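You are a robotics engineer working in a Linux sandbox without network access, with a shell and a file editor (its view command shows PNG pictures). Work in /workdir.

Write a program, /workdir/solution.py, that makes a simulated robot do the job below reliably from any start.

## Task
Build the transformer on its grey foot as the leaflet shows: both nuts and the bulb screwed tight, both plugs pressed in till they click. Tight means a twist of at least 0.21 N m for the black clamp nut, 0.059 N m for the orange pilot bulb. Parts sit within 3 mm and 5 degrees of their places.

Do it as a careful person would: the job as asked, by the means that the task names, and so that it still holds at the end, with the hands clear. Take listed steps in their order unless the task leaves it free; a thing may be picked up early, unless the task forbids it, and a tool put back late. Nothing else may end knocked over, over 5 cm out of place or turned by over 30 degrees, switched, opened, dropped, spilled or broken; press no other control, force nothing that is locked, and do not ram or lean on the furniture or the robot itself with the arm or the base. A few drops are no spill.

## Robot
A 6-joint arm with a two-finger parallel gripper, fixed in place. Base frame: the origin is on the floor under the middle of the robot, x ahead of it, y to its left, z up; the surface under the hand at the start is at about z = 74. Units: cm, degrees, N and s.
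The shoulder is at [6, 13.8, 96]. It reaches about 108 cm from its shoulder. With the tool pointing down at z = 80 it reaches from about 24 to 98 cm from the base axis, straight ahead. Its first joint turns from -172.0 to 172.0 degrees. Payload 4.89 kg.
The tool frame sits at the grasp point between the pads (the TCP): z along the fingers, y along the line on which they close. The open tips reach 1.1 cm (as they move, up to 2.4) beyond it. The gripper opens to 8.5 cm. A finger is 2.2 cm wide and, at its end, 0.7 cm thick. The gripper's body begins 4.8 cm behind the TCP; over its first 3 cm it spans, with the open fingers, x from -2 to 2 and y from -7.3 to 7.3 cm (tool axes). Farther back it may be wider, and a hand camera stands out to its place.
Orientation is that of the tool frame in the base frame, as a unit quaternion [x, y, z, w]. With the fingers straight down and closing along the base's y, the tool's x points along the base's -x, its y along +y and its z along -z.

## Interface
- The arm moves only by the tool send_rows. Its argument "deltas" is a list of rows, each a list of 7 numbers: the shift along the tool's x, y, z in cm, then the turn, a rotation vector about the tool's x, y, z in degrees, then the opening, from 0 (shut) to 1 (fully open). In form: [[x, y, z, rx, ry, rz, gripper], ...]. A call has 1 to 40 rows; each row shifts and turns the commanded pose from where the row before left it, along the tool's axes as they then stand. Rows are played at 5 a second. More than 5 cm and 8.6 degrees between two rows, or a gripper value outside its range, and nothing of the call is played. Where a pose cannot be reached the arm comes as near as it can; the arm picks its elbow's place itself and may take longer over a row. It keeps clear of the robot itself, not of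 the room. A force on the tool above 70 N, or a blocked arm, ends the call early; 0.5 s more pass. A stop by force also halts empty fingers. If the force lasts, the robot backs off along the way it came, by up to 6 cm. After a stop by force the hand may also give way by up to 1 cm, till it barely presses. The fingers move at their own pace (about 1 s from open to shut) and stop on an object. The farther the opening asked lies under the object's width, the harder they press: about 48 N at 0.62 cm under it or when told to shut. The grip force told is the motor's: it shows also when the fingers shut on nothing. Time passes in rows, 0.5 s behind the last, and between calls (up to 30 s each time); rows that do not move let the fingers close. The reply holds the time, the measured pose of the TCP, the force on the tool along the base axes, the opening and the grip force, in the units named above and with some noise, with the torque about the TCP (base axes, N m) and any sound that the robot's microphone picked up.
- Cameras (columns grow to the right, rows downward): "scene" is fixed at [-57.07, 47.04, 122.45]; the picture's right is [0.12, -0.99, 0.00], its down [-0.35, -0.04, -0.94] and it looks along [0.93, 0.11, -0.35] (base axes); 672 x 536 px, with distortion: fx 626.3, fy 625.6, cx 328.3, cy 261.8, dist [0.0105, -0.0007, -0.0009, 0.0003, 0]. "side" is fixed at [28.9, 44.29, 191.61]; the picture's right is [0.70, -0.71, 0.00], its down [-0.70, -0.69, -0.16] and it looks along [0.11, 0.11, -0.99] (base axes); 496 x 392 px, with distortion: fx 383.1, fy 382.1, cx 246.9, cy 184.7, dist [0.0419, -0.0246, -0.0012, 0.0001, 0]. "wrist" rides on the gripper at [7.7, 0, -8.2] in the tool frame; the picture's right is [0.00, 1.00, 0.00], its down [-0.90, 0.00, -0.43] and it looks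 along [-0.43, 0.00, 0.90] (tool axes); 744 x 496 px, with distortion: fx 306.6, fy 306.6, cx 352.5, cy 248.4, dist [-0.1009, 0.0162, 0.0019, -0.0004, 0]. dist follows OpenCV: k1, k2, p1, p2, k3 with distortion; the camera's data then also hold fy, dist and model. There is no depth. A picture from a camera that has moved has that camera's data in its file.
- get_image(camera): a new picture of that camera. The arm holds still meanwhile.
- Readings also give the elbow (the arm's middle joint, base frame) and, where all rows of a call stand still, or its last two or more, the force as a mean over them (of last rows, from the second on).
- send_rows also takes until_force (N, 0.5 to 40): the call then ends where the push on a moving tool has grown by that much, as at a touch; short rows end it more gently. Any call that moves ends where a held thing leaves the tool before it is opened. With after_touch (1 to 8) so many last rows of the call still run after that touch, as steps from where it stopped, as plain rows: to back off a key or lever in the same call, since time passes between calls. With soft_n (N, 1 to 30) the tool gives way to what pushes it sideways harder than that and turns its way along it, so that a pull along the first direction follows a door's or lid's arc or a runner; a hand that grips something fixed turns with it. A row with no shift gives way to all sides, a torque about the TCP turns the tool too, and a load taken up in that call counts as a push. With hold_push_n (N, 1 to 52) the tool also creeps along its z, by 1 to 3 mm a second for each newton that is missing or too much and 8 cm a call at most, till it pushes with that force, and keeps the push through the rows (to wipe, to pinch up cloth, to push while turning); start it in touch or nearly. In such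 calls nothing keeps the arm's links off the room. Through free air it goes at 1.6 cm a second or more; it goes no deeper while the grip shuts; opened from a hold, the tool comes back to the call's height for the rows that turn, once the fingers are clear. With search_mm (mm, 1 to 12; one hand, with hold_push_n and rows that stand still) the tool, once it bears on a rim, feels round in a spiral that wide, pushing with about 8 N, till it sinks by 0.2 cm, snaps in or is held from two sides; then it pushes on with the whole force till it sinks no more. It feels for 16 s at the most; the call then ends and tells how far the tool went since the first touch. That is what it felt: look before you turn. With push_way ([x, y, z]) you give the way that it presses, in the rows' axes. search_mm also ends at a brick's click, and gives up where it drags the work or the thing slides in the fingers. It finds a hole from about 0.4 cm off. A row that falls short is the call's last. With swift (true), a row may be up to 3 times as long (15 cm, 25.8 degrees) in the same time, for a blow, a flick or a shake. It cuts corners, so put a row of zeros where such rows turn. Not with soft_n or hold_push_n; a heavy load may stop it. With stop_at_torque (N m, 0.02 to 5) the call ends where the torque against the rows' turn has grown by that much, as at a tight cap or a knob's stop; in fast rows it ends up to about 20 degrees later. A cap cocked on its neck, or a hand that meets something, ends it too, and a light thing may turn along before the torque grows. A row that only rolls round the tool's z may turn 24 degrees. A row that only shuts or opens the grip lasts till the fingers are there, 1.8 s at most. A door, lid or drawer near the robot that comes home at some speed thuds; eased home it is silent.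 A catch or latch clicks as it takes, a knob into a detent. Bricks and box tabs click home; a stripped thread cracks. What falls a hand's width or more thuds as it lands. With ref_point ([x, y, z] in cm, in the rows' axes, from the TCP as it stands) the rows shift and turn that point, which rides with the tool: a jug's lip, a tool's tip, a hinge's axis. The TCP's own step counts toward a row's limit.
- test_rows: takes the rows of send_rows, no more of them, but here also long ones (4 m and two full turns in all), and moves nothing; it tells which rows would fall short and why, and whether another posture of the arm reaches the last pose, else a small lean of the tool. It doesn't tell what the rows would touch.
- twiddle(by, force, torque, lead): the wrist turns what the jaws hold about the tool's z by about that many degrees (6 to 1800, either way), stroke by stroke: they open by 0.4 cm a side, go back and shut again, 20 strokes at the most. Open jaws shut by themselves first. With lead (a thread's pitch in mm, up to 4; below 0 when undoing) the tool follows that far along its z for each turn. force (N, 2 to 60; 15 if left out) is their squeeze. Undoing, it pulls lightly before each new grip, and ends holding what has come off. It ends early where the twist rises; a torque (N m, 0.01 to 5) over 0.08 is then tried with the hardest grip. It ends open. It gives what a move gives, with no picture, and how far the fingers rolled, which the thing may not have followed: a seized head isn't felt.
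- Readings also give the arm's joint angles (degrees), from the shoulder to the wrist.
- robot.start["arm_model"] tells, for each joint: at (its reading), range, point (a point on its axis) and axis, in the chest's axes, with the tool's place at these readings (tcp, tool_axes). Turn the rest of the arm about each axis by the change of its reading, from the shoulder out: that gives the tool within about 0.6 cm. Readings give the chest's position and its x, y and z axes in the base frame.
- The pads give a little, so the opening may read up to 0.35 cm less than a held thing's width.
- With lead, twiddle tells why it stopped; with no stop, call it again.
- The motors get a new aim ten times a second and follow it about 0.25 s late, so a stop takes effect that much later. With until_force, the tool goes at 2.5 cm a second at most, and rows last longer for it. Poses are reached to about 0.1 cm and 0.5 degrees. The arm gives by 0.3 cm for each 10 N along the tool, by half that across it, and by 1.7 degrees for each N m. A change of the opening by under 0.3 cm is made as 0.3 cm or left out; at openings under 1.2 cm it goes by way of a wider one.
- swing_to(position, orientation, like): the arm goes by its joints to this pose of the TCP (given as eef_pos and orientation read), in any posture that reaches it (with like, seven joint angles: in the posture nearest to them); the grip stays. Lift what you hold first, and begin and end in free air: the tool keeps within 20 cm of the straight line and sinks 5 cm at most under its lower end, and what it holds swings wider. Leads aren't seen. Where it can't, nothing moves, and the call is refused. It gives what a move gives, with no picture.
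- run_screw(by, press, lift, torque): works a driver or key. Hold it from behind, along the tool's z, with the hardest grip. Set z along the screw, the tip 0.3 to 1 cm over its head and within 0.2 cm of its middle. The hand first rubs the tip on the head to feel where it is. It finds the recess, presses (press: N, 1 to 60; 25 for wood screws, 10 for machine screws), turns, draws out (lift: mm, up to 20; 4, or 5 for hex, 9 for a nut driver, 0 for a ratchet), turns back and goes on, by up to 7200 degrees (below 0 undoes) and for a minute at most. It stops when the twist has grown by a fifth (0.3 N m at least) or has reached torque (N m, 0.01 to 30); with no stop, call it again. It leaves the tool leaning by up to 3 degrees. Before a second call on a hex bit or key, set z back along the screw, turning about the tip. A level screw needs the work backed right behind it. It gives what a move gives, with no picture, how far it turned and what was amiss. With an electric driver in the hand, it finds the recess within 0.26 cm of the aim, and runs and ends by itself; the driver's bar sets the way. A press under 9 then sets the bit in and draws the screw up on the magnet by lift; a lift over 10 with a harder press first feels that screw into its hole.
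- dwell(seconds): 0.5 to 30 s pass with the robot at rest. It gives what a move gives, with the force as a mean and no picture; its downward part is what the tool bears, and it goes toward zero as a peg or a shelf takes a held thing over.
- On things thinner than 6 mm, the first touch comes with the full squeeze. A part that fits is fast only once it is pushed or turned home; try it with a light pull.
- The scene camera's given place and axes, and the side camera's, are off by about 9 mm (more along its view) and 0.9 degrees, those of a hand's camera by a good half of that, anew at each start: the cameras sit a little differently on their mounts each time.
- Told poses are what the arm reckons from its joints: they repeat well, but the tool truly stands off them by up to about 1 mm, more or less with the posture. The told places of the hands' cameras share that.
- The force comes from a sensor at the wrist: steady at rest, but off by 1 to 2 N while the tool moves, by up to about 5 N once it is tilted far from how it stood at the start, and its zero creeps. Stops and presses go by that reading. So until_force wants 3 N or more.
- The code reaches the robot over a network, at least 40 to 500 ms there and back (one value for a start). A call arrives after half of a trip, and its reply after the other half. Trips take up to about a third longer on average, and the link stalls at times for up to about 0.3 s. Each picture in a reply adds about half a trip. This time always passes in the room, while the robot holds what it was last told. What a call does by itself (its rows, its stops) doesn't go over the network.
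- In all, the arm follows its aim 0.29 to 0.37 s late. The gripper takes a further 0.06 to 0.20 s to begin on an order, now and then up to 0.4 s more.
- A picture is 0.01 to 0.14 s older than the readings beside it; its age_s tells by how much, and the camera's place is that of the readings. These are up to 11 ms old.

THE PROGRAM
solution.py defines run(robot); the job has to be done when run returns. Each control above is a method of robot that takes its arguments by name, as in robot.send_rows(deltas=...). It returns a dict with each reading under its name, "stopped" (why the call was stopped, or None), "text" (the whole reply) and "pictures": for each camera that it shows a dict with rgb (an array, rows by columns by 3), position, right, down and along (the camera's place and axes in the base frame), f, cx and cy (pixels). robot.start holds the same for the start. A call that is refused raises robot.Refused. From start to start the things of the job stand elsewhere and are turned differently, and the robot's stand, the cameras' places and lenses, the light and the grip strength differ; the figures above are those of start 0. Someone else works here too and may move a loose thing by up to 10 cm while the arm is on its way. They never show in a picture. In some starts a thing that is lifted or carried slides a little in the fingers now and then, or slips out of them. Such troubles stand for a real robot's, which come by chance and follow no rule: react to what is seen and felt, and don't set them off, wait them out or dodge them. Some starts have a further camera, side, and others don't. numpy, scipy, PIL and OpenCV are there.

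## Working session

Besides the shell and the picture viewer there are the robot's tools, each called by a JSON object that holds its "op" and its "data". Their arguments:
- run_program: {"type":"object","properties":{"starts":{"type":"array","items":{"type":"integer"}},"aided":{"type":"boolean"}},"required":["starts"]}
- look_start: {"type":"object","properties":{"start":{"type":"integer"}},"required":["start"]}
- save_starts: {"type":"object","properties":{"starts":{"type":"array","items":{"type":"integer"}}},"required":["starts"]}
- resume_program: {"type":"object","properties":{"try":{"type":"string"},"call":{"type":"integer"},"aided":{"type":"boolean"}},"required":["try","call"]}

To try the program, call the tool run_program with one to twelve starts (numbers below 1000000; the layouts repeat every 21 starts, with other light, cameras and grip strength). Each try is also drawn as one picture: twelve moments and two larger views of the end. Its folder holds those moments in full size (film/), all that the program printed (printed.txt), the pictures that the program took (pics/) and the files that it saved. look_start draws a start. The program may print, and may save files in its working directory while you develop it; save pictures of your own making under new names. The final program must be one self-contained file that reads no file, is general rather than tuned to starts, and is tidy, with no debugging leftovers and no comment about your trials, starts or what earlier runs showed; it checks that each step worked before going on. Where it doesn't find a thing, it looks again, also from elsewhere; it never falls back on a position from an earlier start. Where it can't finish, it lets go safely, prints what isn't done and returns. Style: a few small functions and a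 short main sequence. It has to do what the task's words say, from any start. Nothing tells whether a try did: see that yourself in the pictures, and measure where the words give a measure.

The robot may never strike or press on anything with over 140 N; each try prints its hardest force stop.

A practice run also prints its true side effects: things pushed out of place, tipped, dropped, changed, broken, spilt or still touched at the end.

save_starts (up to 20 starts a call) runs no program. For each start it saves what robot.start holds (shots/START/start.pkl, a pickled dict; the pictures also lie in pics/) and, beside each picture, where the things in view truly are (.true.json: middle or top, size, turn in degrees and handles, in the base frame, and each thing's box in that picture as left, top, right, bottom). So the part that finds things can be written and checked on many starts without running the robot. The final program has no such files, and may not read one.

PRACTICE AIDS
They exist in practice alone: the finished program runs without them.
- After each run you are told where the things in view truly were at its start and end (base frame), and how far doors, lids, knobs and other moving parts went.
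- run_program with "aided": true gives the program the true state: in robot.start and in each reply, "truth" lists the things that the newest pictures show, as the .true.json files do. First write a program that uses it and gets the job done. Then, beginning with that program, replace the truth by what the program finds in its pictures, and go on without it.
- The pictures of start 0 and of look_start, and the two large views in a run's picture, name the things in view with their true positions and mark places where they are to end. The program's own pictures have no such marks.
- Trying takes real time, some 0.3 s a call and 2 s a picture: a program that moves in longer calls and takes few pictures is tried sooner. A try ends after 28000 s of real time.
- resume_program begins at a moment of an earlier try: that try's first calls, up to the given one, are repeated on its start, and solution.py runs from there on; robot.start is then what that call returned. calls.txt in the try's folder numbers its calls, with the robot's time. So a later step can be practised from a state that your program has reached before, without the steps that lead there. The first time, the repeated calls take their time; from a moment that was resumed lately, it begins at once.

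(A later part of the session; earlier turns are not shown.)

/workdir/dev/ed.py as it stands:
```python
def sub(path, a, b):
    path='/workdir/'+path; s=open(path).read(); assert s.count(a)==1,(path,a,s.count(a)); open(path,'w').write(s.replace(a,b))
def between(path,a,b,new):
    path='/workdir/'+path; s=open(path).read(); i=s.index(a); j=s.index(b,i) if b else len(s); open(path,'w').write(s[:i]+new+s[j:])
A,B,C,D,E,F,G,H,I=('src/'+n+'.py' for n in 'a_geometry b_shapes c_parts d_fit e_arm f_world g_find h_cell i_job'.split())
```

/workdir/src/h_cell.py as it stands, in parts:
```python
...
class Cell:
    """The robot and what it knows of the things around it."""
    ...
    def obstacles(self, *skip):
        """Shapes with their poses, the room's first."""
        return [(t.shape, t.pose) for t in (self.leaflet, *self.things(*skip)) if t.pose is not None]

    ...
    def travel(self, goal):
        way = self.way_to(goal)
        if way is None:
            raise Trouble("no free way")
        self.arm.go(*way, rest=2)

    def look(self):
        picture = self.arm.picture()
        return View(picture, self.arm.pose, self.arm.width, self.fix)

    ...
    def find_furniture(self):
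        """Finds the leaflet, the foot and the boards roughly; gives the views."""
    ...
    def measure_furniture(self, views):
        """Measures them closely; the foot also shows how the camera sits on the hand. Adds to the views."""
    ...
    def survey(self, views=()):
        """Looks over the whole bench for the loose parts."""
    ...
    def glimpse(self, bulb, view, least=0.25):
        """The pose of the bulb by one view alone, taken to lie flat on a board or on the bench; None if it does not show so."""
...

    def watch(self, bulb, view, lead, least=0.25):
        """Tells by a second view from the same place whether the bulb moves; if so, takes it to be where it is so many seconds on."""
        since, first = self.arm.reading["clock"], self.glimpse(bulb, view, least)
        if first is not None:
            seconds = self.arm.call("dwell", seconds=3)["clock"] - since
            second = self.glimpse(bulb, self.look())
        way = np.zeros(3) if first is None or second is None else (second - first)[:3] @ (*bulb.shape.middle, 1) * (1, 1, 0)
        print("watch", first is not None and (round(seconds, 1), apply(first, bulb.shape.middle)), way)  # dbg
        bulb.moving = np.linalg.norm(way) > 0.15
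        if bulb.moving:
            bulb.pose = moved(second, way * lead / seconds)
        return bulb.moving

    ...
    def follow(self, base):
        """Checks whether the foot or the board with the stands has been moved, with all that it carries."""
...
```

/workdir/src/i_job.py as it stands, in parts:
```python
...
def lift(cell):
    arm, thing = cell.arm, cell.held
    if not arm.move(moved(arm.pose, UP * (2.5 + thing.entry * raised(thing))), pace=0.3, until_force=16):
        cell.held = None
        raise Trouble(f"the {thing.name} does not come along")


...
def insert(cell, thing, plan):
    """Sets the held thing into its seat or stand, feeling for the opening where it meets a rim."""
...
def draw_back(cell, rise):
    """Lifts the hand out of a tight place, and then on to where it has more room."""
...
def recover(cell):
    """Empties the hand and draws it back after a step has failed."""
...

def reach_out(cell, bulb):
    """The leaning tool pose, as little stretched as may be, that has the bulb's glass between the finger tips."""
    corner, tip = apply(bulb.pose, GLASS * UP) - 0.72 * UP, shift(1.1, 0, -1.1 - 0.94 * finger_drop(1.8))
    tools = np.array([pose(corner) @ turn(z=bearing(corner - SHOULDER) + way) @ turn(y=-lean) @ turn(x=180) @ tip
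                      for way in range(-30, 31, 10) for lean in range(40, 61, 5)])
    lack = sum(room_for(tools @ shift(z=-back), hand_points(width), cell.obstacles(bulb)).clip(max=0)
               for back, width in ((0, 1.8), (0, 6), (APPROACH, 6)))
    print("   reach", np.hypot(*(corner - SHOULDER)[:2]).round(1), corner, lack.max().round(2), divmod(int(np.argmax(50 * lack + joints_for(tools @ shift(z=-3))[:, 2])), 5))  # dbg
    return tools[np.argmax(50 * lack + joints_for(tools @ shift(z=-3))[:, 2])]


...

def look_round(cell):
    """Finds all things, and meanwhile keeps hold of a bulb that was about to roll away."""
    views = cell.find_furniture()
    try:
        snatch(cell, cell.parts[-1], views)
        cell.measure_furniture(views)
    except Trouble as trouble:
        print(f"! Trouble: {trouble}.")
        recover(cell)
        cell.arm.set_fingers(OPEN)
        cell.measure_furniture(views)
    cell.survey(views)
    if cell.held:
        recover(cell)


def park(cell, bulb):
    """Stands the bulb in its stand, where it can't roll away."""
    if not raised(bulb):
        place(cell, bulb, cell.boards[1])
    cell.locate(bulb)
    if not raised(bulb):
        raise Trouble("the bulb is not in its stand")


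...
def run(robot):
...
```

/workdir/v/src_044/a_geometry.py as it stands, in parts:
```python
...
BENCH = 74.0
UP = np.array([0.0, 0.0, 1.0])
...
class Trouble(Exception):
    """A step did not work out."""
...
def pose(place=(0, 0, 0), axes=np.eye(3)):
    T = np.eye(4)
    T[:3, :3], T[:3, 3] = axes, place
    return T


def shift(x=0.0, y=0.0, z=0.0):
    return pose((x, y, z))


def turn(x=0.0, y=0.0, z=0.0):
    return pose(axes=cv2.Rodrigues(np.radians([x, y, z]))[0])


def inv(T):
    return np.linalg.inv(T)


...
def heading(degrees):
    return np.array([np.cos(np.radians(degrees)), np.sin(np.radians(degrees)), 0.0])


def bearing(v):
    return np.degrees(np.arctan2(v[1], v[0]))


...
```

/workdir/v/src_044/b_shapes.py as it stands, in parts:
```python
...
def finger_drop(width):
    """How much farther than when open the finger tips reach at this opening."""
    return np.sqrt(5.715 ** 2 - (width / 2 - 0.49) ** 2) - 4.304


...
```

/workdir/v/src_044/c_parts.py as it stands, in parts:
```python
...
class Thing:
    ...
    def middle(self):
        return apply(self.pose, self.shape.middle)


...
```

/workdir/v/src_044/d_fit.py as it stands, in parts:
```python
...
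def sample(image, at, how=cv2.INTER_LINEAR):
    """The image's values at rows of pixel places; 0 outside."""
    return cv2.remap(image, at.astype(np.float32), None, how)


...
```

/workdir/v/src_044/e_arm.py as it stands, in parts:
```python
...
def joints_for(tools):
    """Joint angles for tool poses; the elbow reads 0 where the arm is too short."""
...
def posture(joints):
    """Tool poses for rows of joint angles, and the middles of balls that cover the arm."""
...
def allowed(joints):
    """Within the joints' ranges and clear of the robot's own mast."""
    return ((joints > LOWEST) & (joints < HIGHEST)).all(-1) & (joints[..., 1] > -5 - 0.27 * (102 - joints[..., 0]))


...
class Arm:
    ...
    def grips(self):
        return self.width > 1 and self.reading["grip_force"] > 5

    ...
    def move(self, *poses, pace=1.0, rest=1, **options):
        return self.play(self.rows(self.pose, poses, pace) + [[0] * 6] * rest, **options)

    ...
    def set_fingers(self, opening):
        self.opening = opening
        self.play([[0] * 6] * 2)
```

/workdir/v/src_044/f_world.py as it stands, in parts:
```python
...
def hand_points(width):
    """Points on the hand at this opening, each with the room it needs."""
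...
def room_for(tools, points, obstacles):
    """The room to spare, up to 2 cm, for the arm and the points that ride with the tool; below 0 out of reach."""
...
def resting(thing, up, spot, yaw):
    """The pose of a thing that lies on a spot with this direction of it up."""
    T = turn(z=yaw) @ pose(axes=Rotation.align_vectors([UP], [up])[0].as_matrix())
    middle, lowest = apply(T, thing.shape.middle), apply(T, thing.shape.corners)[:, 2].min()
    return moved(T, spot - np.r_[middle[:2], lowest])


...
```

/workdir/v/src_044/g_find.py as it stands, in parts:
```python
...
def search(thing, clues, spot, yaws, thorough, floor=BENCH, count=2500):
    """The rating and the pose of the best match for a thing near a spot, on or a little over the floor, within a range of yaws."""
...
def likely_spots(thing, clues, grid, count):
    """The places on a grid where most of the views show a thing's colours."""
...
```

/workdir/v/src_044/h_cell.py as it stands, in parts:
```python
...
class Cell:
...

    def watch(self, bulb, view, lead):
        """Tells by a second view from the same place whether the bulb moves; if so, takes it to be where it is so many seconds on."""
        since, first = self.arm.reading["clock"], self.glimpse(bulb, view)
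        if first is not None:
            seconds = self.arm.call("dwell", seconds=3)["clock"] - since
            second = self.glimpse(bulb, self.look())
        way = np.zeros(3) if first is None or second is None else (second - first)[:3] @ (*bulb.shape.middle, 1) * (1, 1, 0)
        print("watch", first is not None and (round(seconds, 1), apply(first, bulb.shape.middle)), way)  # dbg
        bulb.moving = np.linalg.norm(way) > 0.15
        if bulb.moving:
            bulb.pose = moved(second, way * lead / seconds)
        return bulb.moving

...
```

```bash
cd /workdir && grep -v "^   ledge" runs/045_start773420/log.txt | cut -c1-190 | sed -n 18,50p; cat > dev/t.py <<'E'
import sys; sys.path.insert(0,'/workdir/src')
from i_job import *
tip=shift(1.1, 0, -1.1 - 0.94 * finger_drop(1.8))
for lean in (35,40,45,50,55,60):
    row=[]
    for way in (-30,-20,-10,0,10,20,30):
        best=0
        for r in np.arange(98,112,0.1):
            corner=r*heading(48)+(6,0,BENCH+0.18)
            T=pose(corner) @ turn(z=48 + way) @ turn(y=-lean) @ turn(x=180) @ tip
            j=joints_for(T[None])
            if j[0,2]>3: best=r; q=j[0]; balls=posture(j)[1][0]
        row.append(f"{best:.1f}/{(balls[:,2]-BALLS).min()-BENCH:.1f}/{q[5]:.0f}")
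    print(lean,*row)
E
OMP_NUM_THREADS=1 python dev/t.py
```

```text
  #12 25s 2 until_force=8 p=77.57 79.75 77.37 F=-1.1 -1.8 0.5 M=0.04 -0.09 -0.04 w=6.05/0 q3=1.1/0.0  {'out of reach, approached as far as the arm can': 'row 1 (row 1: joint 3 at its end (1 
  #13 27s 2  p=77.58 79.75 77.37 F=-1.2 -1.6 0.6 M=0.01 -0.09 -0.07 w=1.48/0 q3=1.2/0.0  
   reach 110.1 [79.17 82.29 74.17] -2.0 (4, 3)
  #14 28s 4  p=76.20 77.59 85.20 F=-1.4 -1.1 0.8 M=-0.09 -0.06 -0.10 w=5.96/0 q3=33.3/33.2  
  #15 pic 8 
   glimpse 1.09
  #16 32s dwell seconds=3 p=76.21 77.59 85.19 F=-0.8 -0.5 0.8 M=-0.08 -0.06 -0.11 w=5.96/0 q3=33.3/33.2  
  #17 pic 9 
   glimpse 1.09
watch (4.1, array([76.74, 79.95, 74.89])) [0.01 0.01 0.  ]
  #18 36s 13  p=35.96 60.68 97.95 F=-0.5 -0.8 0.7 M=0.00 0.00 -0.01 w=8.51/0  
  #19 pic 10 
  #20 38s 8  p=39.38 47.77 94.97 F=-1.7 -0.8 1.1 M=-0.07 -0.19 -0.23 w=8.51/0  
  #21 pic 11 
  #22 41s 10  p=30.79 53.20 96.69 F=0.1 -0.7 0.8 M=0.03 0.02 -0.01 w=8.51/0  
  #23 pic 12 
  #24 44s 10  p=32.44 51.08 87.60 F=-0.6 -0.2 0.6 M=-0.07 -0.03 -0.06 w=8.51/0  
  #25 pic 13 
  #26 48s 18  p=36.10 57.92 90.39 F=-0.2 -0.5 0.5 M=0.04 -0.01 -0.01 w=8.51/0  
  #27 pic 14 
  #28 53s 8  p=23.70 39.72 100.08 F=-0.2 -0.8 0.6 M=0.02 0.07 -0.01 w=8.51/0  
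  #29 pic 15 
  #30 57s 16  p=-10.31 44.12 98.71 F=0.8 0.0 0.6 M=0.06 0.15 -0.03 w=8.51/0  
  #31 pic 16 
  #32 60s 8  p=-5.34 68.92 100.18 F=-0.4 0.2 0.3 M=0.08 -0.11 -0.01 w=8.51/0  
  #33 pic 17 
  #34 62s 8  p=21.96 69.35 100.18 F=0.1 -0.3 0.8 M=0.00 -0.04 -0.01 w=8.51/0  
  #35 pic 18 
  #36 65s 9  p=51.86 69.30 100.29 F=-0.1 -0.1 0.8 M=-0.02 -0.07 -0.01 w=8.51/0  
  #37 pic 19 
  #38 67s 8  p=75.35 65.81 99.46 F=-0.2 -0.5 0.8 M=0.00 -0.09 -0.02 w=8.51/0 q3=22.8/22.8  
  #39 pic 20 
  #40 70s 8  p=82.45 39.68 100.17 F=-0.2 -0.8 0.2 M=0.02 0.03 -0.01 w=8.51/0 q3=22.0/21.7  
35 103.1/12.0/-158 104.1/11.6/-168 104.8/11.5/-177 105.0/11.5/173 104.9/11.8/163 104.4/12.2/153 103.6/12.8/143
40 104.1/9.9/-159 105.2/9.5/-168 105.9/9.4/-177 106.3/9.4/173 106.2/9.7/164 105.6/10.1/154 104.7/10.8/144
45 104.8/7.7/-160 106.0/7.3/-169 106.9/7.2/-178 107.3/7.2/174 107.1/7.5/165 106.5/7.9/156 105.5/8.6/145
50 105.2/5.3/-161 106.6/5.0/-170 107.6/4.9/-178 108.0/4.9/174 107.8/5.1/166 107.2/5.6/157 106.1/6.2/147
55 105.4/2.9/-163 107.0/2.7/-171 108.0/2.5/-178 108.4/2.6/175 108.3/2.7/167 107.6/3.1/159 106.4/3.8/150
60 105.3/0.4/-165 107.0/0.2/-172 108.1/0.1/-178 108.6/0.1/176 108.4/0.3/169 107.6/0.6/161 106.4/1.2/153
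```

```bash
cd /workdir/dev && cat > t.py <<'E'
from ed import *
between(I,'def reach_out(','def look_round(','''def far_out(point):
    return np.hypot(*(point - SHOULDER)[:2])


def leaning(point, way=10, lean=45):
    """The tool pose at a point with the fingers leaning away from the robot."""
    return pose(point) @ turn(z=bearing(point - SHOULDER) + way) @ turn(y=-lean) @ turn(x=180)


def reach_out(cell, bulb):
    """The tool pose that brings the finger tips nearest to a bulb at the end of the arm's reach."""
    tip, outward = shift(1.1, 0, -1.1 - 0.94 * finger_drop(1.8)), heading(bearing(bulb.middle - SHOULDER))
    for short, lean in ((0, 45), (0.4, 45), (0, 50), (0.4, 50), (0.8, 50), (1.2, 50), (1.6, 50)):
        tools = np.array([leaning(bulb.middle - 0.72 * UP - short * outward, way, lean) @ tip for way in (10, 0, -10, 20, -20)])
        room = np.min([room_for(tools @ shift(z=-back), hand_points(width), cell.obstacles(bulb))
                       for back, width in ((0, 1.8), (0, 6), (APPROACH, 6))], axis=0)
        if room.max() >= -0.5:
            print("   reach", far_out(bulb.middle).round(1), bulb.middle, short, lean, room.round(2))  # dbg
            return tools[room.clip(max=0).argmax()]
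    raise Trouble("the bulb is out of reach")


def snatch(cell, bulb, views):
    """Takes up the bulb at once if it lies at the end of the arm's reach, as it may roll on. It turns to fit the fingers."""
    arm, clues = cell.arm, cell.clues(views, bulb)[0]
    bearings = bearing(cell.leaflet.pose[:3, 3] - SHOULDER) + np.arange(-60, 60, 0.4)
    rim = np.array([[r * heading(b) + (*SHOULDER[:2], BENCH) for b in bearings] for r in np.arange(96, 110, 0.7)])
    rating, bulb.pose = max((search(bulb, clues, spot, (0, 360), False) for spot in likely_spots(bulb, clues, rim, 3)),
                            key=lambda found: found[0], default=(0, None))
    print("far bulb", round(rating, 2), bulb.pose is not None and (bulb.middle, far_out(bulb.middle)))  # dbg
    for _ in range(3 if rating > 0.2 and far_out(bulb.middle) > 97 else 0):
        arm.opening = 6
        cell.travel(leaning(np.r_[bulb.middle[:2], BENCH + 9]) @ shift(z=-7))
        for back in (3.5, 0):
            bulb.pose = cell.glimpse(bulb, cell.look(), 0.5)
            if bulb.pose is None or far_out(bulb.middle) < 100:
                return
            tool = reach_out(cell, bulb)
            arm.move(tool @ shift(z=-back), until_force=8, rest=2)
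        arm.set_fingers(1.8 - bulb.squeeze)
        if arm.grips():
            axis = np.cross(tool[:3, 1], np.cross(bulb.pose[:3, 2], tool[:3, 1]))
            cell.held = bulb
            cell.gripped = cell.in_hand = inv(tool) @ resting(bulb, X, bulb.middle - bulb.shape.half[0] * UP, bearing(-axis))
            return lift(cell)


''')
between(I,'def look_round(','def park(','''def look_round(cell):
    """Finds all things, and meanwhile keeps hold of a bulb that was about to roll away."""
    views, bulb = cell.find_furniture(), cell.parts[-1]
    try:
        snatch(cell, bulb, views)
    except Trouble as trouble:
        print(f"! Trouble: {trouble}.")
        draw_back(cell, 5)
    if not cell.held:
        cell.arm.opening, bulb.pose = OPEN, None
    try:
        cell.measure_furniture(views)
    except Trouble as trouble:
        print(f"! Trouble: {trouble}.")
        recover(cell)
        cell.measure_furniture(views)
    cell.survey(views)
    if cell.held:
        recover(cell)


''')
sub(H,'def watch(self, bulb, view, lead, least=0.25):','def watch(self, bulb, view, lead):')
sub(H,'self.glimpse(bulb, view, least)','self.glimpse(bulb, view)')
E
python t.py; cd ..; sed -n 1,90p src/a_geometry.py; grep -n "def finger_drop" -A40 src/*.py | head -80
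```

```text
import bisect
import heapq
import itertools
from contextlib import suppress
from dataclasses import dataclass
from functools import lru_cache

import cv2
import numpy as np
from scipy import ndimage
from scipy.optimize import least_squares
from scipy.sparse.csgraph import dijkstra
from scipy.spatial import ConvexHull, cKDTree
from scipy.spatial.transform import Rotation

# ---------------------------------------------------------------- geometry (cm, degrees, 4 x 4 poses)

BENCH = 74.0
UP = np.array([0.0, 0.0, 1.0])
CHANCE = np.random.default_rng(1)


class Trouble(Exception):
    """A step did not work out."""


def unit(v):
    v = np.asarray(v, float)
    return v / np.maximum(np.linalg.norm(v, axis=-1, keepdims=True), 1e-9)


def dot(a, b):
    return (a * b).sum(-1, keepdims=True)


def pose(place=(0, 0, 0), axes=np.eye(3)):
    T = np.eye(4)
    T[:3, :3], T[:3, 3] = axes, place
    return T


def shift(x=0.0, y=0.0, z=0.0):
    return pose((x, y, z))


def turn(x=0.0, y=0.0, z=0.0):
    return pose(axes=cv2.Rodrigues(np.radians([x, y, z]))[0])


def inv(T):
    return np.linalg.inv(T)


def apply(T, points):
    return np.asarray(points) @ T[:3, :3].T + T[:3, 3]


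def moved(T, by):
    """The pose T shifted along the base axes."""
    return pose(T[:3, 3] + by, T[:3, :3])


def turn_between(A, B):
    """Rotation vector from A to B, in A's axes."""
    return np.degrees(Rotation.from_matrix(A[:3, :3].T @ B[:3, :3]).as_rotvec())


def gap(A, B):
    """Distance and angle between two poses."""
    return np.linalg.norm(A[:3, 3] - B[:3, 3]), np.linalg.norm(turn_between(A, B))


def blend(A, B, share):
    return moved(A @ turn(*turn_between(A, B) * share), (B[:3, 3] - A[:3, 3]) * share)


def heading(degrees):
    return np.array([np.cos(np.radians(degrees)), np.sin(np.radians(degrees)), 0.0])


def bearing(v):
    return np.degrees(np.arctan2(v[1], v[0]))


def slant(v):
    """Angle of a direction from straight up."""
    return np.degrees(np.arccos(np.clip(unit(v)[..., 2], -1, 1)))
src/b_shapes.py:128:def finger_drop(width):
src/b_shapes.py-129-    """How much farther than when open the finger tips reach at this opening."""
src/b_shapes.py-130-    return np.sqrt(5.715 ** 2 - (width / 2 - 0.49) ** 2) - 4.304
src/b_shapes.py-131-
src/b_shapes.py-132-
src/b_shapes.py-133-def hand_solids(width):
src/b_shapes.py-134-    """The gripper and its camera in the tool's axes; the first two solids are the finger tips."""
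src/b_shapes.py-135-    y, z = width / 2, finger_drop(width) * 0.94
src/b_shapes.py-136-    swing = np.radians(41.1) - np.arcsin((y - 0.49) / 5.715)
src/b_shapes.py-137-    knuckle = (3.06 + 3.18 * np.cos(swing - 0.13), -8.34 + 3.18 * np.sin(swing - 0.13))
src/b_shapes.py-138-
src/b_shapes.py-139-    def link(half, *joints):
src/b_shapes.py-140-        return np.array([(x, a + 0.62 * c, b + 0.62 * s) for a, b in joints for x in (-half, half)
src/b_shapes.py-141-                         for c, s, _ in map(heading, range(0, 360, 60))])
src/b_shapes.py-142-
src/b_shapes.py-143-    finger = [np.vstack([block(1.1, (y, y + 0.72), (z - 2.65, z + 1.1)), block(0.8, (y, y + 1.3), (z - 2.65, z - 1.4))]),
src/b_shapes.py-144-              link(1.35, (y + 0.8, z - 3.2), (y + 2.5, z - 4.04)),
src/b_shapes.py-145-              link(1.95, (1.27, -7.69), (y + 0.8, z - 3.38)),
src/b_shapes.py-146-              link(1.35, (y + 2.5, z - 4.04), knuckle, (3.06, -8.34))]
src/b_shapes.py-147-    camera = apply(shift(7.7, 0, -8.2) @ turn(y=-25.5), block(1.5, 1.5, (-3.2, -0.2)))
src/b_shapes.py-148-    return [*(solid * (1, side, 1) for solid in finger for side in (1, -1)),
src/b_shapes.py-149-            np.vstack([block(2.0, 2.2, (-7.8, -4.8)), block(2.0, 3.7, (-8.5, -7.0))]),
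src/b_shapes.py-150-            np.vstack([block(2.0, 3.7, (-8.5, -7.4)), lathe((3.9, -9.6), (3.9, -20), sides=12)]),
src/b_shapes.py-151-            block((-5.9, -3), 1.8, (-12.3, -8.0)),
src/b_shapes.py-152-            np.vstack([camera, block((3, 4), 0.7, (-13, -11.5))])]
```

```bash
cd /workdir/dev && cat > t.py <<'E'
from ed import *
between(I,'def look_round(','def park(','''def tried(cell, step, *arguments):
    """Takes a step and tells whether it has worked; if not, the hand is emptied and drawn back."""
    try:
        step(cell, *arguments)
        return True
    except Trouble as trouble:
        print(f"! Trouble: {trouble}.")
        recover(cell)
        return False


def look_round(cell):
    """Finds all things, and meanwhile keeps hold of a bulb that was about to roll away."""
    views, bulb = cell.find_furniture(), cell.parts[-1]
    tried(cell, snatch, bulb, views)
    if not cell.held:
        cell.arm.opening, bulb.pose = OPEN, None
    if not tried(cell, Cell.measure_furniture, views):
        cell.arm.opening = OPEN
        cell.measure_furniture(views)
    cell.survey(views)
    if cell.held:
        recover(cell)


''')
between(I,'def persist(','def run(','''def look_anew(cell, thing):
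    """After a failure, looks at what may have changed."""
    if thing.failures:
        cell.follow(cell.foot)
        if thing.stands:
            cell.follow(cell.boards[1])
    if thing.failures in (2, 4):
        cell.survey()


def persist(cell, step, thing, tries=6):
    """Tries a step until it has worked; tells whether it has."""
    for thing.failures in range(tries):
        if tried(cell, look_anew, thing) and tried(cell, step, thing):
            return True
    return False


''')
E
python t.py; cd ..; cat > dev/t.py <<'E'
import sys; sys.path.insert(0,'/workdir/src')
from i_job import *
for r in (97,100,104,107,108,110):
  for b in (-20,10,48,80):
    p=r*heading(b)+(6,0,BENCH+9)
    T=leaning(p)@shift(z=-7)
    j=joints_for(T[None]); print(r,b,T[:3,3].round(1),j.round(0),allowed(j), room_for(T[None],hand_points(6),[]))
import random
R=random.SystemRandom()
print([s-(s%21)+11 for s in R.sample(range(1000,10**6-30),8)], [s-(s%21)+k for s,k in zip(R.sample(range(1000,10**6-30),4),(7,12,16,18))])
E
OMP_NUM_THREADS=1 python dev/t.py; cat solution.py
```

```text
97 -20 [ 92.3 -32.3  87.9] [[-33.  55.  70. 167.  74. 163.]] [ True] [2.]
97 10 [96.9 15.2 87.9] [[ -3.  55.  70. 167.  74. 163.]] [ True] [2.]
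97 48 [68.3 67.9 87.9] [[ 35.  55.  70. 167.  74. 163.]] [ True] [2.]
97 80 [22.8 90.6 87.9] [[ 67.  55.  70. 167.  74. 163.]] [ True] [2.]
100 -20 [ 95.1 -33.3  87.9] [[-33.  58.  62. 163.  74. 164.]] [ True] [2.]
100 10 [99.8 15.7 87.9] [[ -3.  58.  62. 163.  74. 164.]] [ True] [2.]
100 48 [70.3 70.1 87.9] [[ 35.  58.  62. 163.  74. 164.]] [ True] [2.]
100 80 [23.4 93.5 87.9] [[ 67.  58.  62. 163.  74. 164.]] [ True] [2.]
104 -20 [ 98.9 -34.7  87.9] [[-32.  64.  50. 157.  75. 164.]] [ True] [2.]
104 10 [103.8  16.4  87.9] [[ -2.  64.  50. 157.  75. 164.]] [ True] [2.]
104 48 [73.  73.1 87.9] [[ 36.  64.  50. 157.  75. 164.]] [ True] [2.]
104 80 [24.1 97.5 87.9] [[ 68.  64.  50. 157.  75. 164.]] [ True] [2.]
107 -20 [101.7 -35.7  87.9] [[-32.  70.  39. 152.  75. 164.]] [ True] [2.]
107 10 [106.7  16.9  87.9] [[ -2.  70.  39. 152.  75. 164.]] [ True] [2.]
107 48 [75.  75.3 87.9] [[ 36.  70.  39. 152.  75. 164.]] [ True] [2.]
107 80 [ 24.6 100.4  87.9] [[ 68.  70.  39. 152.  75. 164.]] [ True] [2.]
108 -20 [102.6 -36.1  87.9] [[-31.  72.  34. 149.  75. 164.]] [ True] [2.]
108 10 [107.7  17.1  87.9] [[ -1.  72.  34. 149.  75. 164.]] [ True] [2.]
108 48 [75.6 76.1 87.9] [[ 37.  72.  34. 149.  75. 164.]] [ True] [2.]
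108 80 [ 24.8 101.4  87.9] [[ 69.  72.  34. 149.  75. 164.]] [ True] [2.]
110 -20 [104.5 -36.8  87.9] [[-31.  77.  23. 143.  75. 165.]] [ True] [2.]
110 10 [109.7  17.4  87.9] [[ -1.  77.  23. 143.  75. 165.]] [ True] [2.]
110 48 [77.  77.5 87.9] [[ 37.  77.  23. 143.  75. 165.]] [ True] [2.]
110 80 [ 25.1 103.4  87.9] [[ 69.  77.  23. 143.  75. 165.]] [ True] [2.]
[348758, 521357, 514784, 448151, 681818, 774281, 618104, 730160] [544747, 120993, 3943, 887604]
import sys; sys.path.insert(0,'/workdir/dev')
from devrun import run
```

{"op": "run_program", "data": {"starts": [348758,521357,514784,448151,681818,774281,618104,730160,544747,120993,3943,887604]}}

```text
start 348758: the program ran to its end; ended at 335 s after 128 calls; force stops 0; side effects: none; picture: runs/046_start348758/film.png
truly, at the start (base frame, cm): transformer foot middle [35.8, 57.5, 81.3], turned -68.0 degrees; iron core middle [6.9, 45.2, 78.8], turned -3.0 degrees; blue coil middle [-9.8, 39.3, 77.1], turned 38.0 degrees; red coil middle [63.5, 63.8, 77.5], turned 116.0 degrees; iron yoke middle [26.4, 37.1, 75.0], turned 158.0 degrees; rubber saddle middle [16.2, 54.1, 75.2], turned 37.0 degrees; clamp bar middle [2.7, 69.6, 76.2], turned -1.0 degrees; black clamp nut middle [81.7, 48.3, 75.7], turned -16.0 degrees; black clamp nut middle [73.5, 60.7, 75.7], turned -151.0 degrees; yellow link plug middle [78.1, 46.5, 75.8], turned 21.0 degrees; white bulb holder middle [69.9, 50.9, 75.8], turned -151.0 degrees; orange pilot bulb middle [74.2, 78.2, 74.9], turned 77.0 degrees
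truly, at the end (base frame, cm): transformer foot middle [35.8, 57.5, 81.3], turned -68.0 degrees; iron core middle [6.9, 45.2, 78.8], turned -3.0 degrees; blue coil middle [-9.8, 39.3, 77.1], turned 38.0 degrees; red coil middle [63.6, 64.1, 77.5], turned 114.0 degrees; iron yoke middle [26.4, 37.1, 75.0], turned 158.0 degrees; rubber saddle middle [16.2, 54.1, 75.2], turned 37.0 degrees; clamp bar middle [2.7, 69.6, 76.2], turned -1.0 degrees; black clamp nut middle [81.7, 48.3, 75.7], turned -16.0 degrees; black clamp nut middle [73.5, 60.7, 75.7], turned -151.0 degrees; yellow link plug middle [78.1, 46.5, 75.8], turned 21.0 degrees; white bulb holder middle [69.9, 50.9, 75.8], turned -151.0 degrees; orange pilot bulb middle [80.2, 80.2, 74.9], turned -53.0 degrees; right transformer parts board middle [68.6, 58.3, 75.2], turned 12.0 degrees; transformer leaflet middle [38.0, 83.1, 87.3], turned 0.0 degrees
! Trouble: there is no way to take the bulb.
! Trouble: there is no way to take the bulb.
! Trouble: there is no way to take the bulb.

start 521357: the program ran to its end; ended at 361 s after 156 calls; force stops 0; side effects: none; picture: runs/046_start521357/film.png
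truly, at the start (base frame, cm): transformer foot middle [35.8, 57.5, 81.3], turned -68.0 degrees; iron core middle [6.9, 45.2, 78.8], turned -3.0 degrees; blue coil middle [-9.8, 39.3, 77.1], turned 38.0 degrees; red coil middle [63.5, 63.8, 77.5], turned 116.0 degrees; iron yoke middle [26.4, 37.1, 75.0], turned 158.0 degrees; rubber saddle middle [16.2, 54.1, 75.2], turned 37.0 degrees; clamp bar middle [2.7, 69.6, 76.2], turned -1.0 degrees; black clamp nut middle [81.7, 48.3, 75.7], turned -16.0 degrees; black clamp nut middle [73.5, 60.7, 75.7], turned -151.0 degrees; yellow link plug middle [78.1, 46.5, 75.8], turned 21.0 degrees; white bulb holder middle [69.9, 50.9, 75.8], turned -151.0 degrees; orange pilot bulb middle [74.2, 78.2, 74.9], turned 77.0 degrees
truly, at the end (base frame, cm): transformer foot middle [35.8, 57.5, 81.3], turned -68.0 degrees; iron core middle [6.9, 45.2, 78.8], turned -3.0 degrees; blue coil middle [-9.8, 39.3, 77.1], turned 38.0 degrees; red coil middle [63.6, 64.1, 77.5], turned 115.0 degrees; iron yoke middle [26.4, 37.1, 75.0], turned 158.0 degrees; rubber saddle middle [16.2, 54.1, 75.2], turned 37.0 degrees; clamp bar middle [2.7, 69.6, 76.2], turned -1.0 degrees; black clamp nut middle [81.7, 48.3, 75.7], turned -16.0 degrees; black clamp nut middle [73.5, 60.7, 75.7], turned -151.0 degrees; yellow link plug middle [78.1, 46.5, 75.8], turned 21.0 degrees; white bulb holder middle [69.9, 50.9, 75.8], turned -151.0 degrees; orange pilot bulb middle [80.5, 80.1, 74.9], turned -37.0 degrees; right transformer parts board middle [68.6, 58.3, 75.2], turned 12.0 degrees; transformer leaflet middle [38.0, 83.1, 87.3], turned 0.0 degrees
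! Trouble: the bulb is out of reach.
! Trouble: there is no way to take the bulb.
! Trouble: there is no way to take the bulb.
! Trouble: there is no way to take the bulb.

start 514784: the program ran to its end; ended at 593 s after 228 calls; force stops 0; side effects: none; picture: runs/046_start514784/film.png
truly, at the start (base frame, cm): transformer foot middle [35.8, 57.5, 81.3], turned -68.0 degrees; iron core middle [6.9, 45.2, 78.8], turned -3.0 degrees; blue coil middle [-9.8, 39.3, 77.1], turned 38.0 degrees; red coil middle [63.5, 63.8, 77.5], turned 116.0 degrees; iron yoke middle [26.4, 37.1, 75.0], turned 158.0 degrees; rubber saddle middle [16.2, 54.1, 75.2], turned 37.0 degrees; clamp bar middle [2.7, 69.6, 76.2], turned -1.0 degrees; black clamp nut middle [81.7, 48.3, 75.7], turned -16.0 degrees; black clamp nut middle [73.5, 60.7, 75.7], turned -151.0 degrees; yellow link plug middle [78.1, 46.5, 75.8], turned 21.0 degrees; white bulb holder middle [69.9, 50.9, 75.8], turned -151.0 degrees; orange pilot bulb middle [74.1, 78.2, 74.9], turned 77.0 degrees
truly, at the end (base frame, cm): transformer foot middle [35.8, 57.5, 81.3], turned -68.0 degrees; iron core middle [6.9, 45.2, 78.8], turned -3.0 degrees; blue coil middle [-9.8, 39.3, 77.1], turned 38.0 degrees; red coil middle [63.5, 63.8, 77.5], turned 116.0 degrees; iron yoke middle [26.4, 37.1, 75.0], turned 158.0 degrees; rubber saddle middle [16.2, 54.1, 75.2], turned 37.0 degrees; clamp bar middle [2.7, 69.6, 76.2], turned -1.0 degrees; black clamp nut middle [81.7, 48.3, 75.7], turned -16.0 degrees; black clamp nut middle [73.5, 60.7, 75.7], turned -151.0 degrees; yellow link plug middle [78.1, 46.5, 75.8], turned 21.0 degrees; white bulb holder middle [69.9, 50.9, 75.8], turned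 -151.0 degrees; orange pilot bulb middle [103.3, 72.7, 74.9], turned 68.0 degrees; transformer leaflet middle [38.0, 83.1, 87.3], turned 0.0 degrees; right transformer parts board middle [68.6, 58.3, 75.2], turned 12.0 degrees; left transformer parts board middle [2.5, 57.6, 74.8], turned -1.0 degrees
! Trouble: the bulb is out of reach.
! Trouble: there is no way to take the bulb.
! Trouble: the bulb is not to be found.
! Trouble: the bulb is not to be found.

start 448151: the program ran to its end; ended at 174 s after 75 calls; force stops 0; side effects: none; picture: runs/046_start448151/film.png
truly, at the start (base frame, cm): transformer foot middle [35.8, 57.5, 81.3], turned -68.0 degrees; iron core middle [6.9, 45.2, 78.8], turned -3.0 degrees; blue coil middle [-9.8, 39.3, 77.1], turned 38.0 degrees; red coil middle [63.5, 63.8, 77.5], turned 116.0 degrees; iron yoke middle [26.4, 37.1, 75.0], turned 158.0 degrees; rubber saddle middle [16.2, 54.1, 75.2], turned 37.0 degrees; clamp bar middle [2.7, 69.6, 76.2], turned -1.0 degrees; black clamp nut middle [81.7, 48.3, 75.7], turned -16.0 degrees; black clamp nut middle [73.5, 60.7, 75.7], turned -151.0 degrees; yellow link plug middle [78.1, 46.5, 75.8], turned 21.0 degrees; white bulb holder middle [69.9, 50.9, 75.8], turned -151.0 degrees; orange pilot bulb middle [74.1, 78.2, 74.9], turned 77.0 degrees
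truly, at the end (base frame, cm): transformer foot middle [35.8, 57.5, 81.3], turned -68.0 degrees; iron core middle [6.9, 45.2, 78.8], turned -3.0 degrees; blue coil middle [-9.8, 39.3, 77.1], turned 38.0 degrees; red coil middle [63.8, 64.5, 77.5], turned 113.0 degrees; iron yoke middle [26.4, 37.1, 75.0], turned 158.0 degrees; rubber saddle middle [16.2, 54.1, 75.2], turned 37.0 degrees; clamp bar middle [2.7, 69.6, 76.2], turned -1.0 degrees; black clamp nut middle [81.7, 48.3, 75.7], turned -16.0 degrees; black clamp nut middle [73.5, 60.7, 75.7], turned -151.0 degrees; yellow link plug middle [78.1, 46.5, 75.8], turned 21.0 degrees; white bulb holder middle [69.9, 50.9, 75.8], turned -151.0 degrees; orange pilot bulb middle [77.1, 53.9, 76.7], turned -67.0 degrees; right transformer parts board middle [68.6, 58.3, 75.2], turned 12.0 degrees

start 681818: the program ran to its end; ended at 387 s after 154 calls; force stops 0; side effects: none; picture: runs/046_start681818/film.png
truly, at the start (base frame, cm): transformer foot middle [35.8, 57.5, 81.3], turned -68.0 degrees; iron core middle [6.9, 45.2, 78.8], turned -3.0 degrees; blue coil middle [-9.8, 39.3, 77.1], turned 38.0 degrees; red coil middle [63.5, 63.8, 77.5], turned 116.0 degrees; iron yoke middle [26.4, 37.1, 75.0], turned 158.0 degrees; rubber saddle middle [16.2, 54.1, 75.2], turned 37.0 degrees; clamp bar middle [2.7, 69.6, 76.2], turned -1.0 degrees; black clamp nut middle [81.7, 48.3, 75.7], turned -16.0 degrees; black clamp nut middle [73.5, 60.7, 75.7], turned -151.0 degrees; yellow link plug middle [78.1, 46.5, 75.8], turned 21.0 degrees; white bulb holder middle [69.9, 50.9, 75.8], turned -151.0 degrees; orange pilot bulb middle [74.2, 78.2, 74.9], turned 77.0 degrees
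truly, at the end (base frame, cm): transformer foot middle [35.8, 57.5, 81.3], turned -68.0 degrees; iron core middle [6.9, 45.2, 78.8], turned -3.0 degrees; blue coil middle [-9.8, 39.3, 77.1], turned 38.0 degrees; red coil middle [63.8, 64.6, 77.5], turned 111.0 degrees; iron yoke middle [26.4, 37.1, 75.0], turned 158.0 degrees; rubber saddle middle [16.2, 54.1, 75.2], turned 37.0 degrees; clamp bar middle [2.7, 69.6, 76.2], turned -1.0 degrees; black clamp nut middle [81.7, 48.3, 75.7], turned -16.0 degrees; black clamp nut middle [73.5, 60.7, 75.7], turned -151.0 degrees; yellow link plug middle [78.1, 46.5, 75.8], turned 21.0 degrees; white bulb holder middle [69.9, 50.9, 75.8], turned -151.0 degrees; orange pilot bulb middle [79.3, 81.0, 74.9], turned -50.0 degrees; right transformer parts board middle [68.6, 58.4, 75.2], turned 12.0 degrees; transformer leaflet middle [38.0, 83.1, 87.3], turned 0.0 degrees
! Trouble: no free way.
! Trouble: there is no way to take the bulb.
! Trouble: there is no way to take the bulb.
! Trouble: there is no way to take the bulb.

start 774281: the program ran to its end; ended at 315 s after 128 calls; force stops 0; side effects: none; picture: runs/046_start774281/film.png
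truly, at the start (base frame, cm): transformer foot middle [35.8, 57.5, 81.3], turned -68.0 degrees; iron core middle [6.9, 45.2, 78.8], turned -3.0 degrees; blue coil middle [-9.8, 39.3, 77.1], turned 38.0 degrees; red coil middle [63.5, 63.8, 77.5], turned 116.0 degrees; iron yoke middle [26.4, 37.1, 75.0], turned 158.0 degrees; rubber saddle middle [16.2, 54.1, 75.2], turned 37.0 degrees; clamp bar middle [2.7, 69.6, 76.2], turned -1.0 degrees; black clamp nut middle [81.7, 48.3, 75.7], turned -16.0 degrees; black clamp nut middle [73.5, 60.7, 75.7], turned -151.0 degrees; yellow link plug middle [78.1, 46.5, 75.8], turned 21.0 degrees; white bulb holder middle [69.9, 50.9, 75.8], turned -151.0 degrees; orange pilot bulb middle [74.2, 78.2, 74.9], turned 77.0 degrees
truly, at the end (base frame, cm): transformer foot middle [35.8, 57.5, 81.3], turned -68.0 degrees; iron core middle [6.9, 45.2, 78.8], turned -3.0 degrees; blue coil middle [-9.8, 39.3, 77.1], turned 38.0 degrees; red coil middle [63.7, 64.2, 77.5], turned 114.0 degrees; iron yoke middle [26.4, 37.1, 75.0], turned 158.0 degrees; rubber saddle middle [16.2, 54.1, 75.2], turned 37.0 degrees; clamp bar middle [2.7, 69.6, 76.2], turned -1.0 degrees; black clamp nut middle [81.7, 48.3, 75.7], turned -16.0 degrees; black clamp nut middle [73.5, 60.7, 75.7], turned -151.0 degrees; yellow link plug middle [78.1, 46.5, 75.8], turned 21.0 degrees; white bulb holder middle [69.9, 50.9, 75.8], turned -151.0 degrees; orange pilot bulb middle [80.0, 80.4, 74.9], turned -58.0 degrees; right transformer parts board middle [68.6, 58.3, 75.2], turned 12.0 degrees; transformer leaflet middle [38.0, 83.1, 87.3], turned 0.0 degrees
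! Trouble: there is no way to take the bulb.
! Trouble: there is no way to take the bulb.
! Trouble: there is no way to take the bulb.

start 618104: the program ran to its end; ended at 173 s after 75 calls; force stops 0; side effects: none; picture: runs/046_start618104/film.png
truly, at the start (base frame, cm): transformer foot middle [35.8, 57.5, 81.3], turned -68.0 degrees; iron core middle [6.9, 45.2, 78.8], turned -3.0 degrees; blue coil middle [-9.8, 39.3, 77.1], turned 38.0 degrees; red coil middle [63.5, 63.8, 77.5], turned 116.0 degrees; iron yoke middle [26.4, 37.1, 75.0], turned 158.0 degrees; rubber saddle middle [16.2, 54.1, 75.2], turned 37.0 degrees; clamp bar middle [2.7, 69.6, 76.2], turned -1.0 degrees; black clamp nut middle [81.7, 48.3, 75.7], turned -16.0 degrees; black clamp nut middle [73.5, 60.7, 75.7], turned -151.0 degrees; yellow link plug middle [78.1, 46.5, 75.8], turned 21.0 degrees; white bulb holder middle [69.9, 50.9, 75.8], turned -151.0 degrees; orange pilot bulb middle [74.2, 78.2, 74.9], turned 77.0 degrees; left transformer parts board middle [2.5, 57.6, 74.8], turned -1.0 degrees
truly, at the end (base frame, cm): transformer foot middle [35.8, 57.5, 81.3], turned -68.0 degrees; iron core middle [6.9, 45.2, 78.8], turned -3.0 degrees; blue coil middle [-9.8, 39.3, 77.1], turned 38.0 degrees; red coil middle [63.6, 64.1, 77.5], turned 115.0 degrees; iron yoke middle [26.4, 37.1, 75.0], turned 158.0 degrees; rubber saddle middle [16.2, 54.1, 75.2], turned 37.0 degrees; clamp bar middle [2.7, 69.6, 76.2], turned -1.0 degrees; black clamp nut middle [81.7, 48.3, 75.7], turned -16.0 degrees; black clamp nut middle [73.5, 60.7, 75.7], turned -151.0 degrees; yellow link plug middle [78.1, 46.5, 75.8], turned 21.0 degrees; white bulb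 holder middle [69.9, 50.9, 75.8], turned -151.0 degrees; orange pilot bulb middle [77.0, 53.9, 76.7], turned -61.0 degrees; right transformer parts board middle [68.6, 58.3, 75.2], turned 12.0 degrees

start 730160: the program ran to its end; ended at 320 s after 122 calls; force stops 0; side effects: none; picture: runs/046_start730160/film.png
truly, at the start (base frame, cm): transformer foot middle [35.8, 57.5, 81.3], turned -68.0 degrees; iron core middle [6.9, 45.2, 78.8], turned -3.0 degrees; blue coil middle [-9.8, 39.3, 77.1], turned 38.0 degrees; red coil middle [63.5, 63.8, 77.5], turned 116.0 degrees; iron yoke middle [26.4, 37.1, 75.0], turned 158.0 degrees; rubber saddle middle [16.2, 54.1, 75.2], turned 37.0 degrees; clamp bar middle [2.7, 69.6, 76.2], turned -1.0 degrees; black clamp nut middle [81.7, 48.3, 75.7], turned -16.0 degrees; black clamp nut middle [73.5, 60.7, 75.7], turned -151.0 degrees; yellow link plug middle [78.1, 46.5, 75.8], turned 21.0 degrees; white bulb holder middle [69.9, 50.9, 75.8], turned -151.0 degrees; orange pilot bulb middle [74.2, 78.2, 74.9], turned 77.0 degrees
truly, at the end (base frame, cm): transformer foot middle [35.8, 57.5, 81.3], turned -68.0 degrees; iron core middle [6.9, 45.2, 78.8], turned -3.0 degrees; blue coil middle [-9.8, 39.3, 77.1], turned 38.0 degrees; red coil middle [63.6, 64.2, 77.5], turned 115.0 degrees; iron yoke middle [26.4, 37.1, 75.0], turned 158.0 degrees; rubber saddle middle [16.2, 54.1, 75.2], turned 37.0 degrees; clamp bar middle [2.7, 69.6, 76.2], turned -1.0 degrees; black clamp nut middle [81.7, 48.3, 75.7], turned -16.0 degrees; black clamp nut middle [73.5, 60.7, 75.7], turned -151.0 degrees; yellow link plug middle [78.1, 46.5, 75.8], turned 21.0 degrees; white bulb holder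 middle [69.9, 50.9, 75.8], turned -151.0 degrees; orange pilot bulb middle [79.9, 80.5, 74.9], turned -70.0 degrees; right transformer parts board middle [68.6, 58.3, 75.2], turned 12.0 degrees; transformer leaflet middle [38.0, 83.1, 87.3], turned 0.0 degrees
! Trouble: the bulb is out of reach.
! Trouble: there is no way to take the bulb.
! Trouble: there is no way to take the bulb.
! Trouble: there is no way to take the bulb.

start 544747: the program ran to its end; ended at 179 s after 79 calls; force stops 0; side effects: none; picture: runs/046_start544747/film.png
truly, at the start (base frame, cm): transformer foot middle [42.0, 58.9, 81.3], turned 84.0 degrees; iron core middle [-0.7, 32.5, 77.9], turned 158.0 degrees; blue coil middle [11.1, 38.2, 77.5], turned -124.0 degrees; red coil middle [66.9, 48.8, 77.5], turned -9.0 degrees; iron yoke middle [-6.2, 50.6, 75.9], turned 37.0 degrees; rubber saddle middle [19.7, 68.9, 74.7], turned 17.0 degrees; clamp bar middle [3.2, 65.9, 76.2], turned -2.0 degrees; black clamp nut middle [82.1, 67.9, 75.7], turned 64.0 degrees; black clamp nut middle [82.1, 35.8, 74.8], turned 97.0 degrees; yellow link plug middle [55.9, 38.1, 74.9], turned 126.0 degrees; white bulb holder middle [64.1, 66.5, 75.8], turned -136.0 degrees; orange pilot bulb middle [84.8, 48.6, 75.8], turned 165.0 degrees
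truly, at the end (base frame, cm): transformer foot middle [42.0, 58.9, 81.3], turned 84.0 degrees; iron core middle [-0.7, 32.5, 77.9], turned 158.0 degrees; blue coil middle [11.1, 38.2, 77.5], turned -124.0 degrees; red coil middle [66.8, 48.8, 77.5], turned -9.0 degrees; iron yoke middle [-6.2, 50.6, 75.9], turned 37.0 degrees; rubber saddle middle [19.7, 68.9, 74.7], turned 17.0 degrees; clamp bar middle [3.2, 65.9, 76.2], turned -2.0 degrees; black clamp nut middle [82.1, 67.8, 75.7], turned 64.0 degrees; black clamp nut middle [82.1, 35.8, 74.8], turned 97.0 degrees; yellow link plug middle [55.9, 38.1, 74.9], turned 126.0 degrees; white bulb holder middle [64.1, 66.5, 75.8], turned -136.0 degrees; orange pilot bulb middle [80.6, 49.9, 76.7], turned -167.0 degrees; right transformer parts board middle [72.5, 55.0, 75.2], turned 7.0 degrees

start 120993: the program ran to its end; ended at 210 s after 80 calls; force stops 0; side effects: none; picture: runs/046_start120993/film.png
truly, at the start (base frame, cm): transformer foot middle [48.2, 58.0, 81.3], turned -3.0 degrees; iron core middle [18.0, 43.7, 78.8], turned -26.0 degrees; blue coil middle [42.2, 35.6, 76.6], turned -49.0 degrees; red coil middle [67.4, 65.2, 77.5], turned 8.0 degrees; iron yoke middle [15.3, 86.1, 75.0], turned 42.0 degrees; rubber saddle middle [2.7, 56.8, 75.6], turned -127.0 degrees; clamp bar middle [8.8, 69.7, 76.2], turned 15.0 degrees; black clamp nut middle [57.6, 35.0, 74.8], turned 115.0 degrees; black clamp nut middle [89.8, 45.8, 75.7], turned -20.0 degrees; yellow link plug middle [73.9, 40.0, 75.8], turned -5.0 degrees; white bulb holder middle [72.0, 64.8, 75.8], turned 17.0 degrees; orange pilot bulb middle [68.0, 48.3, 74.9], turned -110.0 degrees
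truly, at the end (base frame, cm): transformer foot middle [48.2, 58.0, 81.3], turned -3.0 degrees; iron core middle [18.0, 43.7, 78.8], turned -26.0 degrees; blue coil middle [42.2, 35.6, 76.6], turned -49.0 degrees; red coil middle [67.5, 65.0, 77.5], turned 7.0 degrees; iron yoke middle [15.3, 86.1, 75.0], turned 42.0 degrees; rubber saddle middle [2.7, 56.8, 75.6], turned -127.0 degrees; clamp bar middle [8.8, 69.7, 76.2], turned 15.0 degrees; black clamp nut middle [57.6, 35.0, 74.8], turned 115.0 degrees; black clamp nut middle [89.6, 45.4, 75.7], turned -21.0 degrees; yellow link plug middle [73.7, 39.7, 75.8], turned -6.0 degrees; white bulb holder middle [72.1, 64.6, 75.8], turned 17.0 degrees; orange pilot bulb middle [89.4, 51.0, 76.7], turned -125.0 degrees; right transformer parts board middle [80.8, 55.4, 75.2], turned 10.0 degrees

start 3943: the program ran to its end; ended at 153 s after 62 calls; force stops 0; side effects: none; picture: runs/046_start3943/film.png
truly, at the start (base frame, cm): transformer foot middle [41.8, 58.9, 81.3], turned -14.0 degrees; iron core middle [-1.1, 57.1, 78.8], turned 130.0 degrees; blue coil middle [18.0, 32.9, 76.6], turned 76.0 degrees; red coil middle [96.3, 49.6, 76.6], turned 70.0 degrees; iron yoke middle [34.4, 37.7, 75.0], turned 70.0 degrees; rubber saddle middle [25.0, 63.7, 74.7], turned -130.0 degrees; clamp bar middle [8.2, 70.6, 76.2], turned 7.0 degrees; black clamp nut middle [63.1, 62.2, 75.0], turned 47.0 degrees; black clamp nut middle [85.8, 67.3, 75.7], turned -174.0 degrees; yellow link plug middle [66.6, 53.3, 75.8], turned 23.0 degrees; white bulb holder middle [62.2, 57.4, 75.4], turned -178.0 degrees; orange pilot bulb middle [59.3, 53.6, 74.9], turned 118.0 degrees
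truly, at the end (base frame, cm): transformer foot middle [41.8, 58.9, 81.3], turned -14.0 degrees; iron core middle [-1.1, 57.1, 78.8], turned 130.0 degrees; blue coil middle [18.0, 32.9, 76.6], turned 76.0 degrees; red coil middle [96.3, 49.6, 76.6], turned 70.0 degrees; iron yoke middle [34.4, 37.7, 75.0], turned 70.0 degrees; rubber saddle middle [25.0, 63.7, 74.7], turned -130.0 degrees; clamp bar middle [8.2, 70.6, 76.2], turned 7.0 degrees; black clamp nut middle [63.1, 62.2, 75.0], turned 47.0 degrees; black clamp nut middle [85.8, 67.3, 75.7], turned -174.0 degrees; yellow link plug middle [66.6, 53.3, 75.8], turned 23.0 degrees; white bulb holder middle [62.2, 57.4, 75.4], turned -178.0 degrees; orange pilot bulb middle [82.9, 46.6, 76.7], turned -166.0 degrees; right transformer parts board middle [76.0, 53.4, 75.2], turned -5.0 degrees

start 887604: the program ran to its end; ended at 179 s after 64 calls; force stops 0; side effects: none; picture: runs/046_start887604/film.png
truly, at the start (base frame, cm): transformer foot middle [70.4, 11.0, 81.3], turned -176.0 degrees; iron core middle [56.6, 33.6, 78.8], turned -51.0 degrees; blue coil middle [96.3, 40.0, 76.6], turned 52.0 degrees; red coil middle [48.9, -40.8, 77.2], turned -79.0 degrees; iron yoke middle [57.0, 44.9, 75.9], turned -144.0 degrees; rubber saddle middle [41.7, 13.1, 74.7], turned -168.0 degrees; clamp bar middle [73.2, 47.5, 76.2], turned -59.0 degrees; black clamp nut middle [73.8, -39.1, 75.7], turned 157.0 degrees; black clamp nut middle [68.1, -7.1, 74.8], turned -12.0 degrees; yellow link plug middle [77.8, -44.8, 74.9], turned 161.0 degrees; white bulb holder middle [75.5, -13.7, 74.9], turned 104.0 degrees; orange pilot bulb middle [60.6, -28.6, 75.8], turned -86.0 degrees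; right transformer parts board middle [66.6, -28.8, 75.2], turned -88.0 degrees
truly, at the end (base frame, cm): transformer foot middle [70.4, 11.0, 81.3], turned -176.0 degrees; iron core middle [56.6, 33.6, 78.8], turned -51.0 degrees; blue coil middle [96.3, 40.0, 76.6], turned 52.0 degrees; red coil middle [48.4, -39.9, 77.2], turned -76.0 degrees; iron yoke middle [57.0, 44.9, 75.9], turned -144.0 degrees; rubber saddle middle [41.7, 13.1, 74.7], turned -168.0 degrees; clamp bar middle [73.2, 47.5, 76.2], turned -59.0 degrees; black clamp nut middle [73.4, -38.3, 75.7], turned 156.0 degrees; black clamp nut middle [68.1, -7.1, 74.8], turned -12.0 degrees; yellow link plug middle [77.8, -44.8, 74.9], turned 161.0 degrees; white bulb holder middle [75.5, -13.2, 74.9], turned 99.0 degrees; orange pilot bulb middle [60.7, -35.8, 76.7], turned 124.0 degrees; right transformer parts board middle [66.3, -27.9, 75.2], turned -88.0 degrees
```

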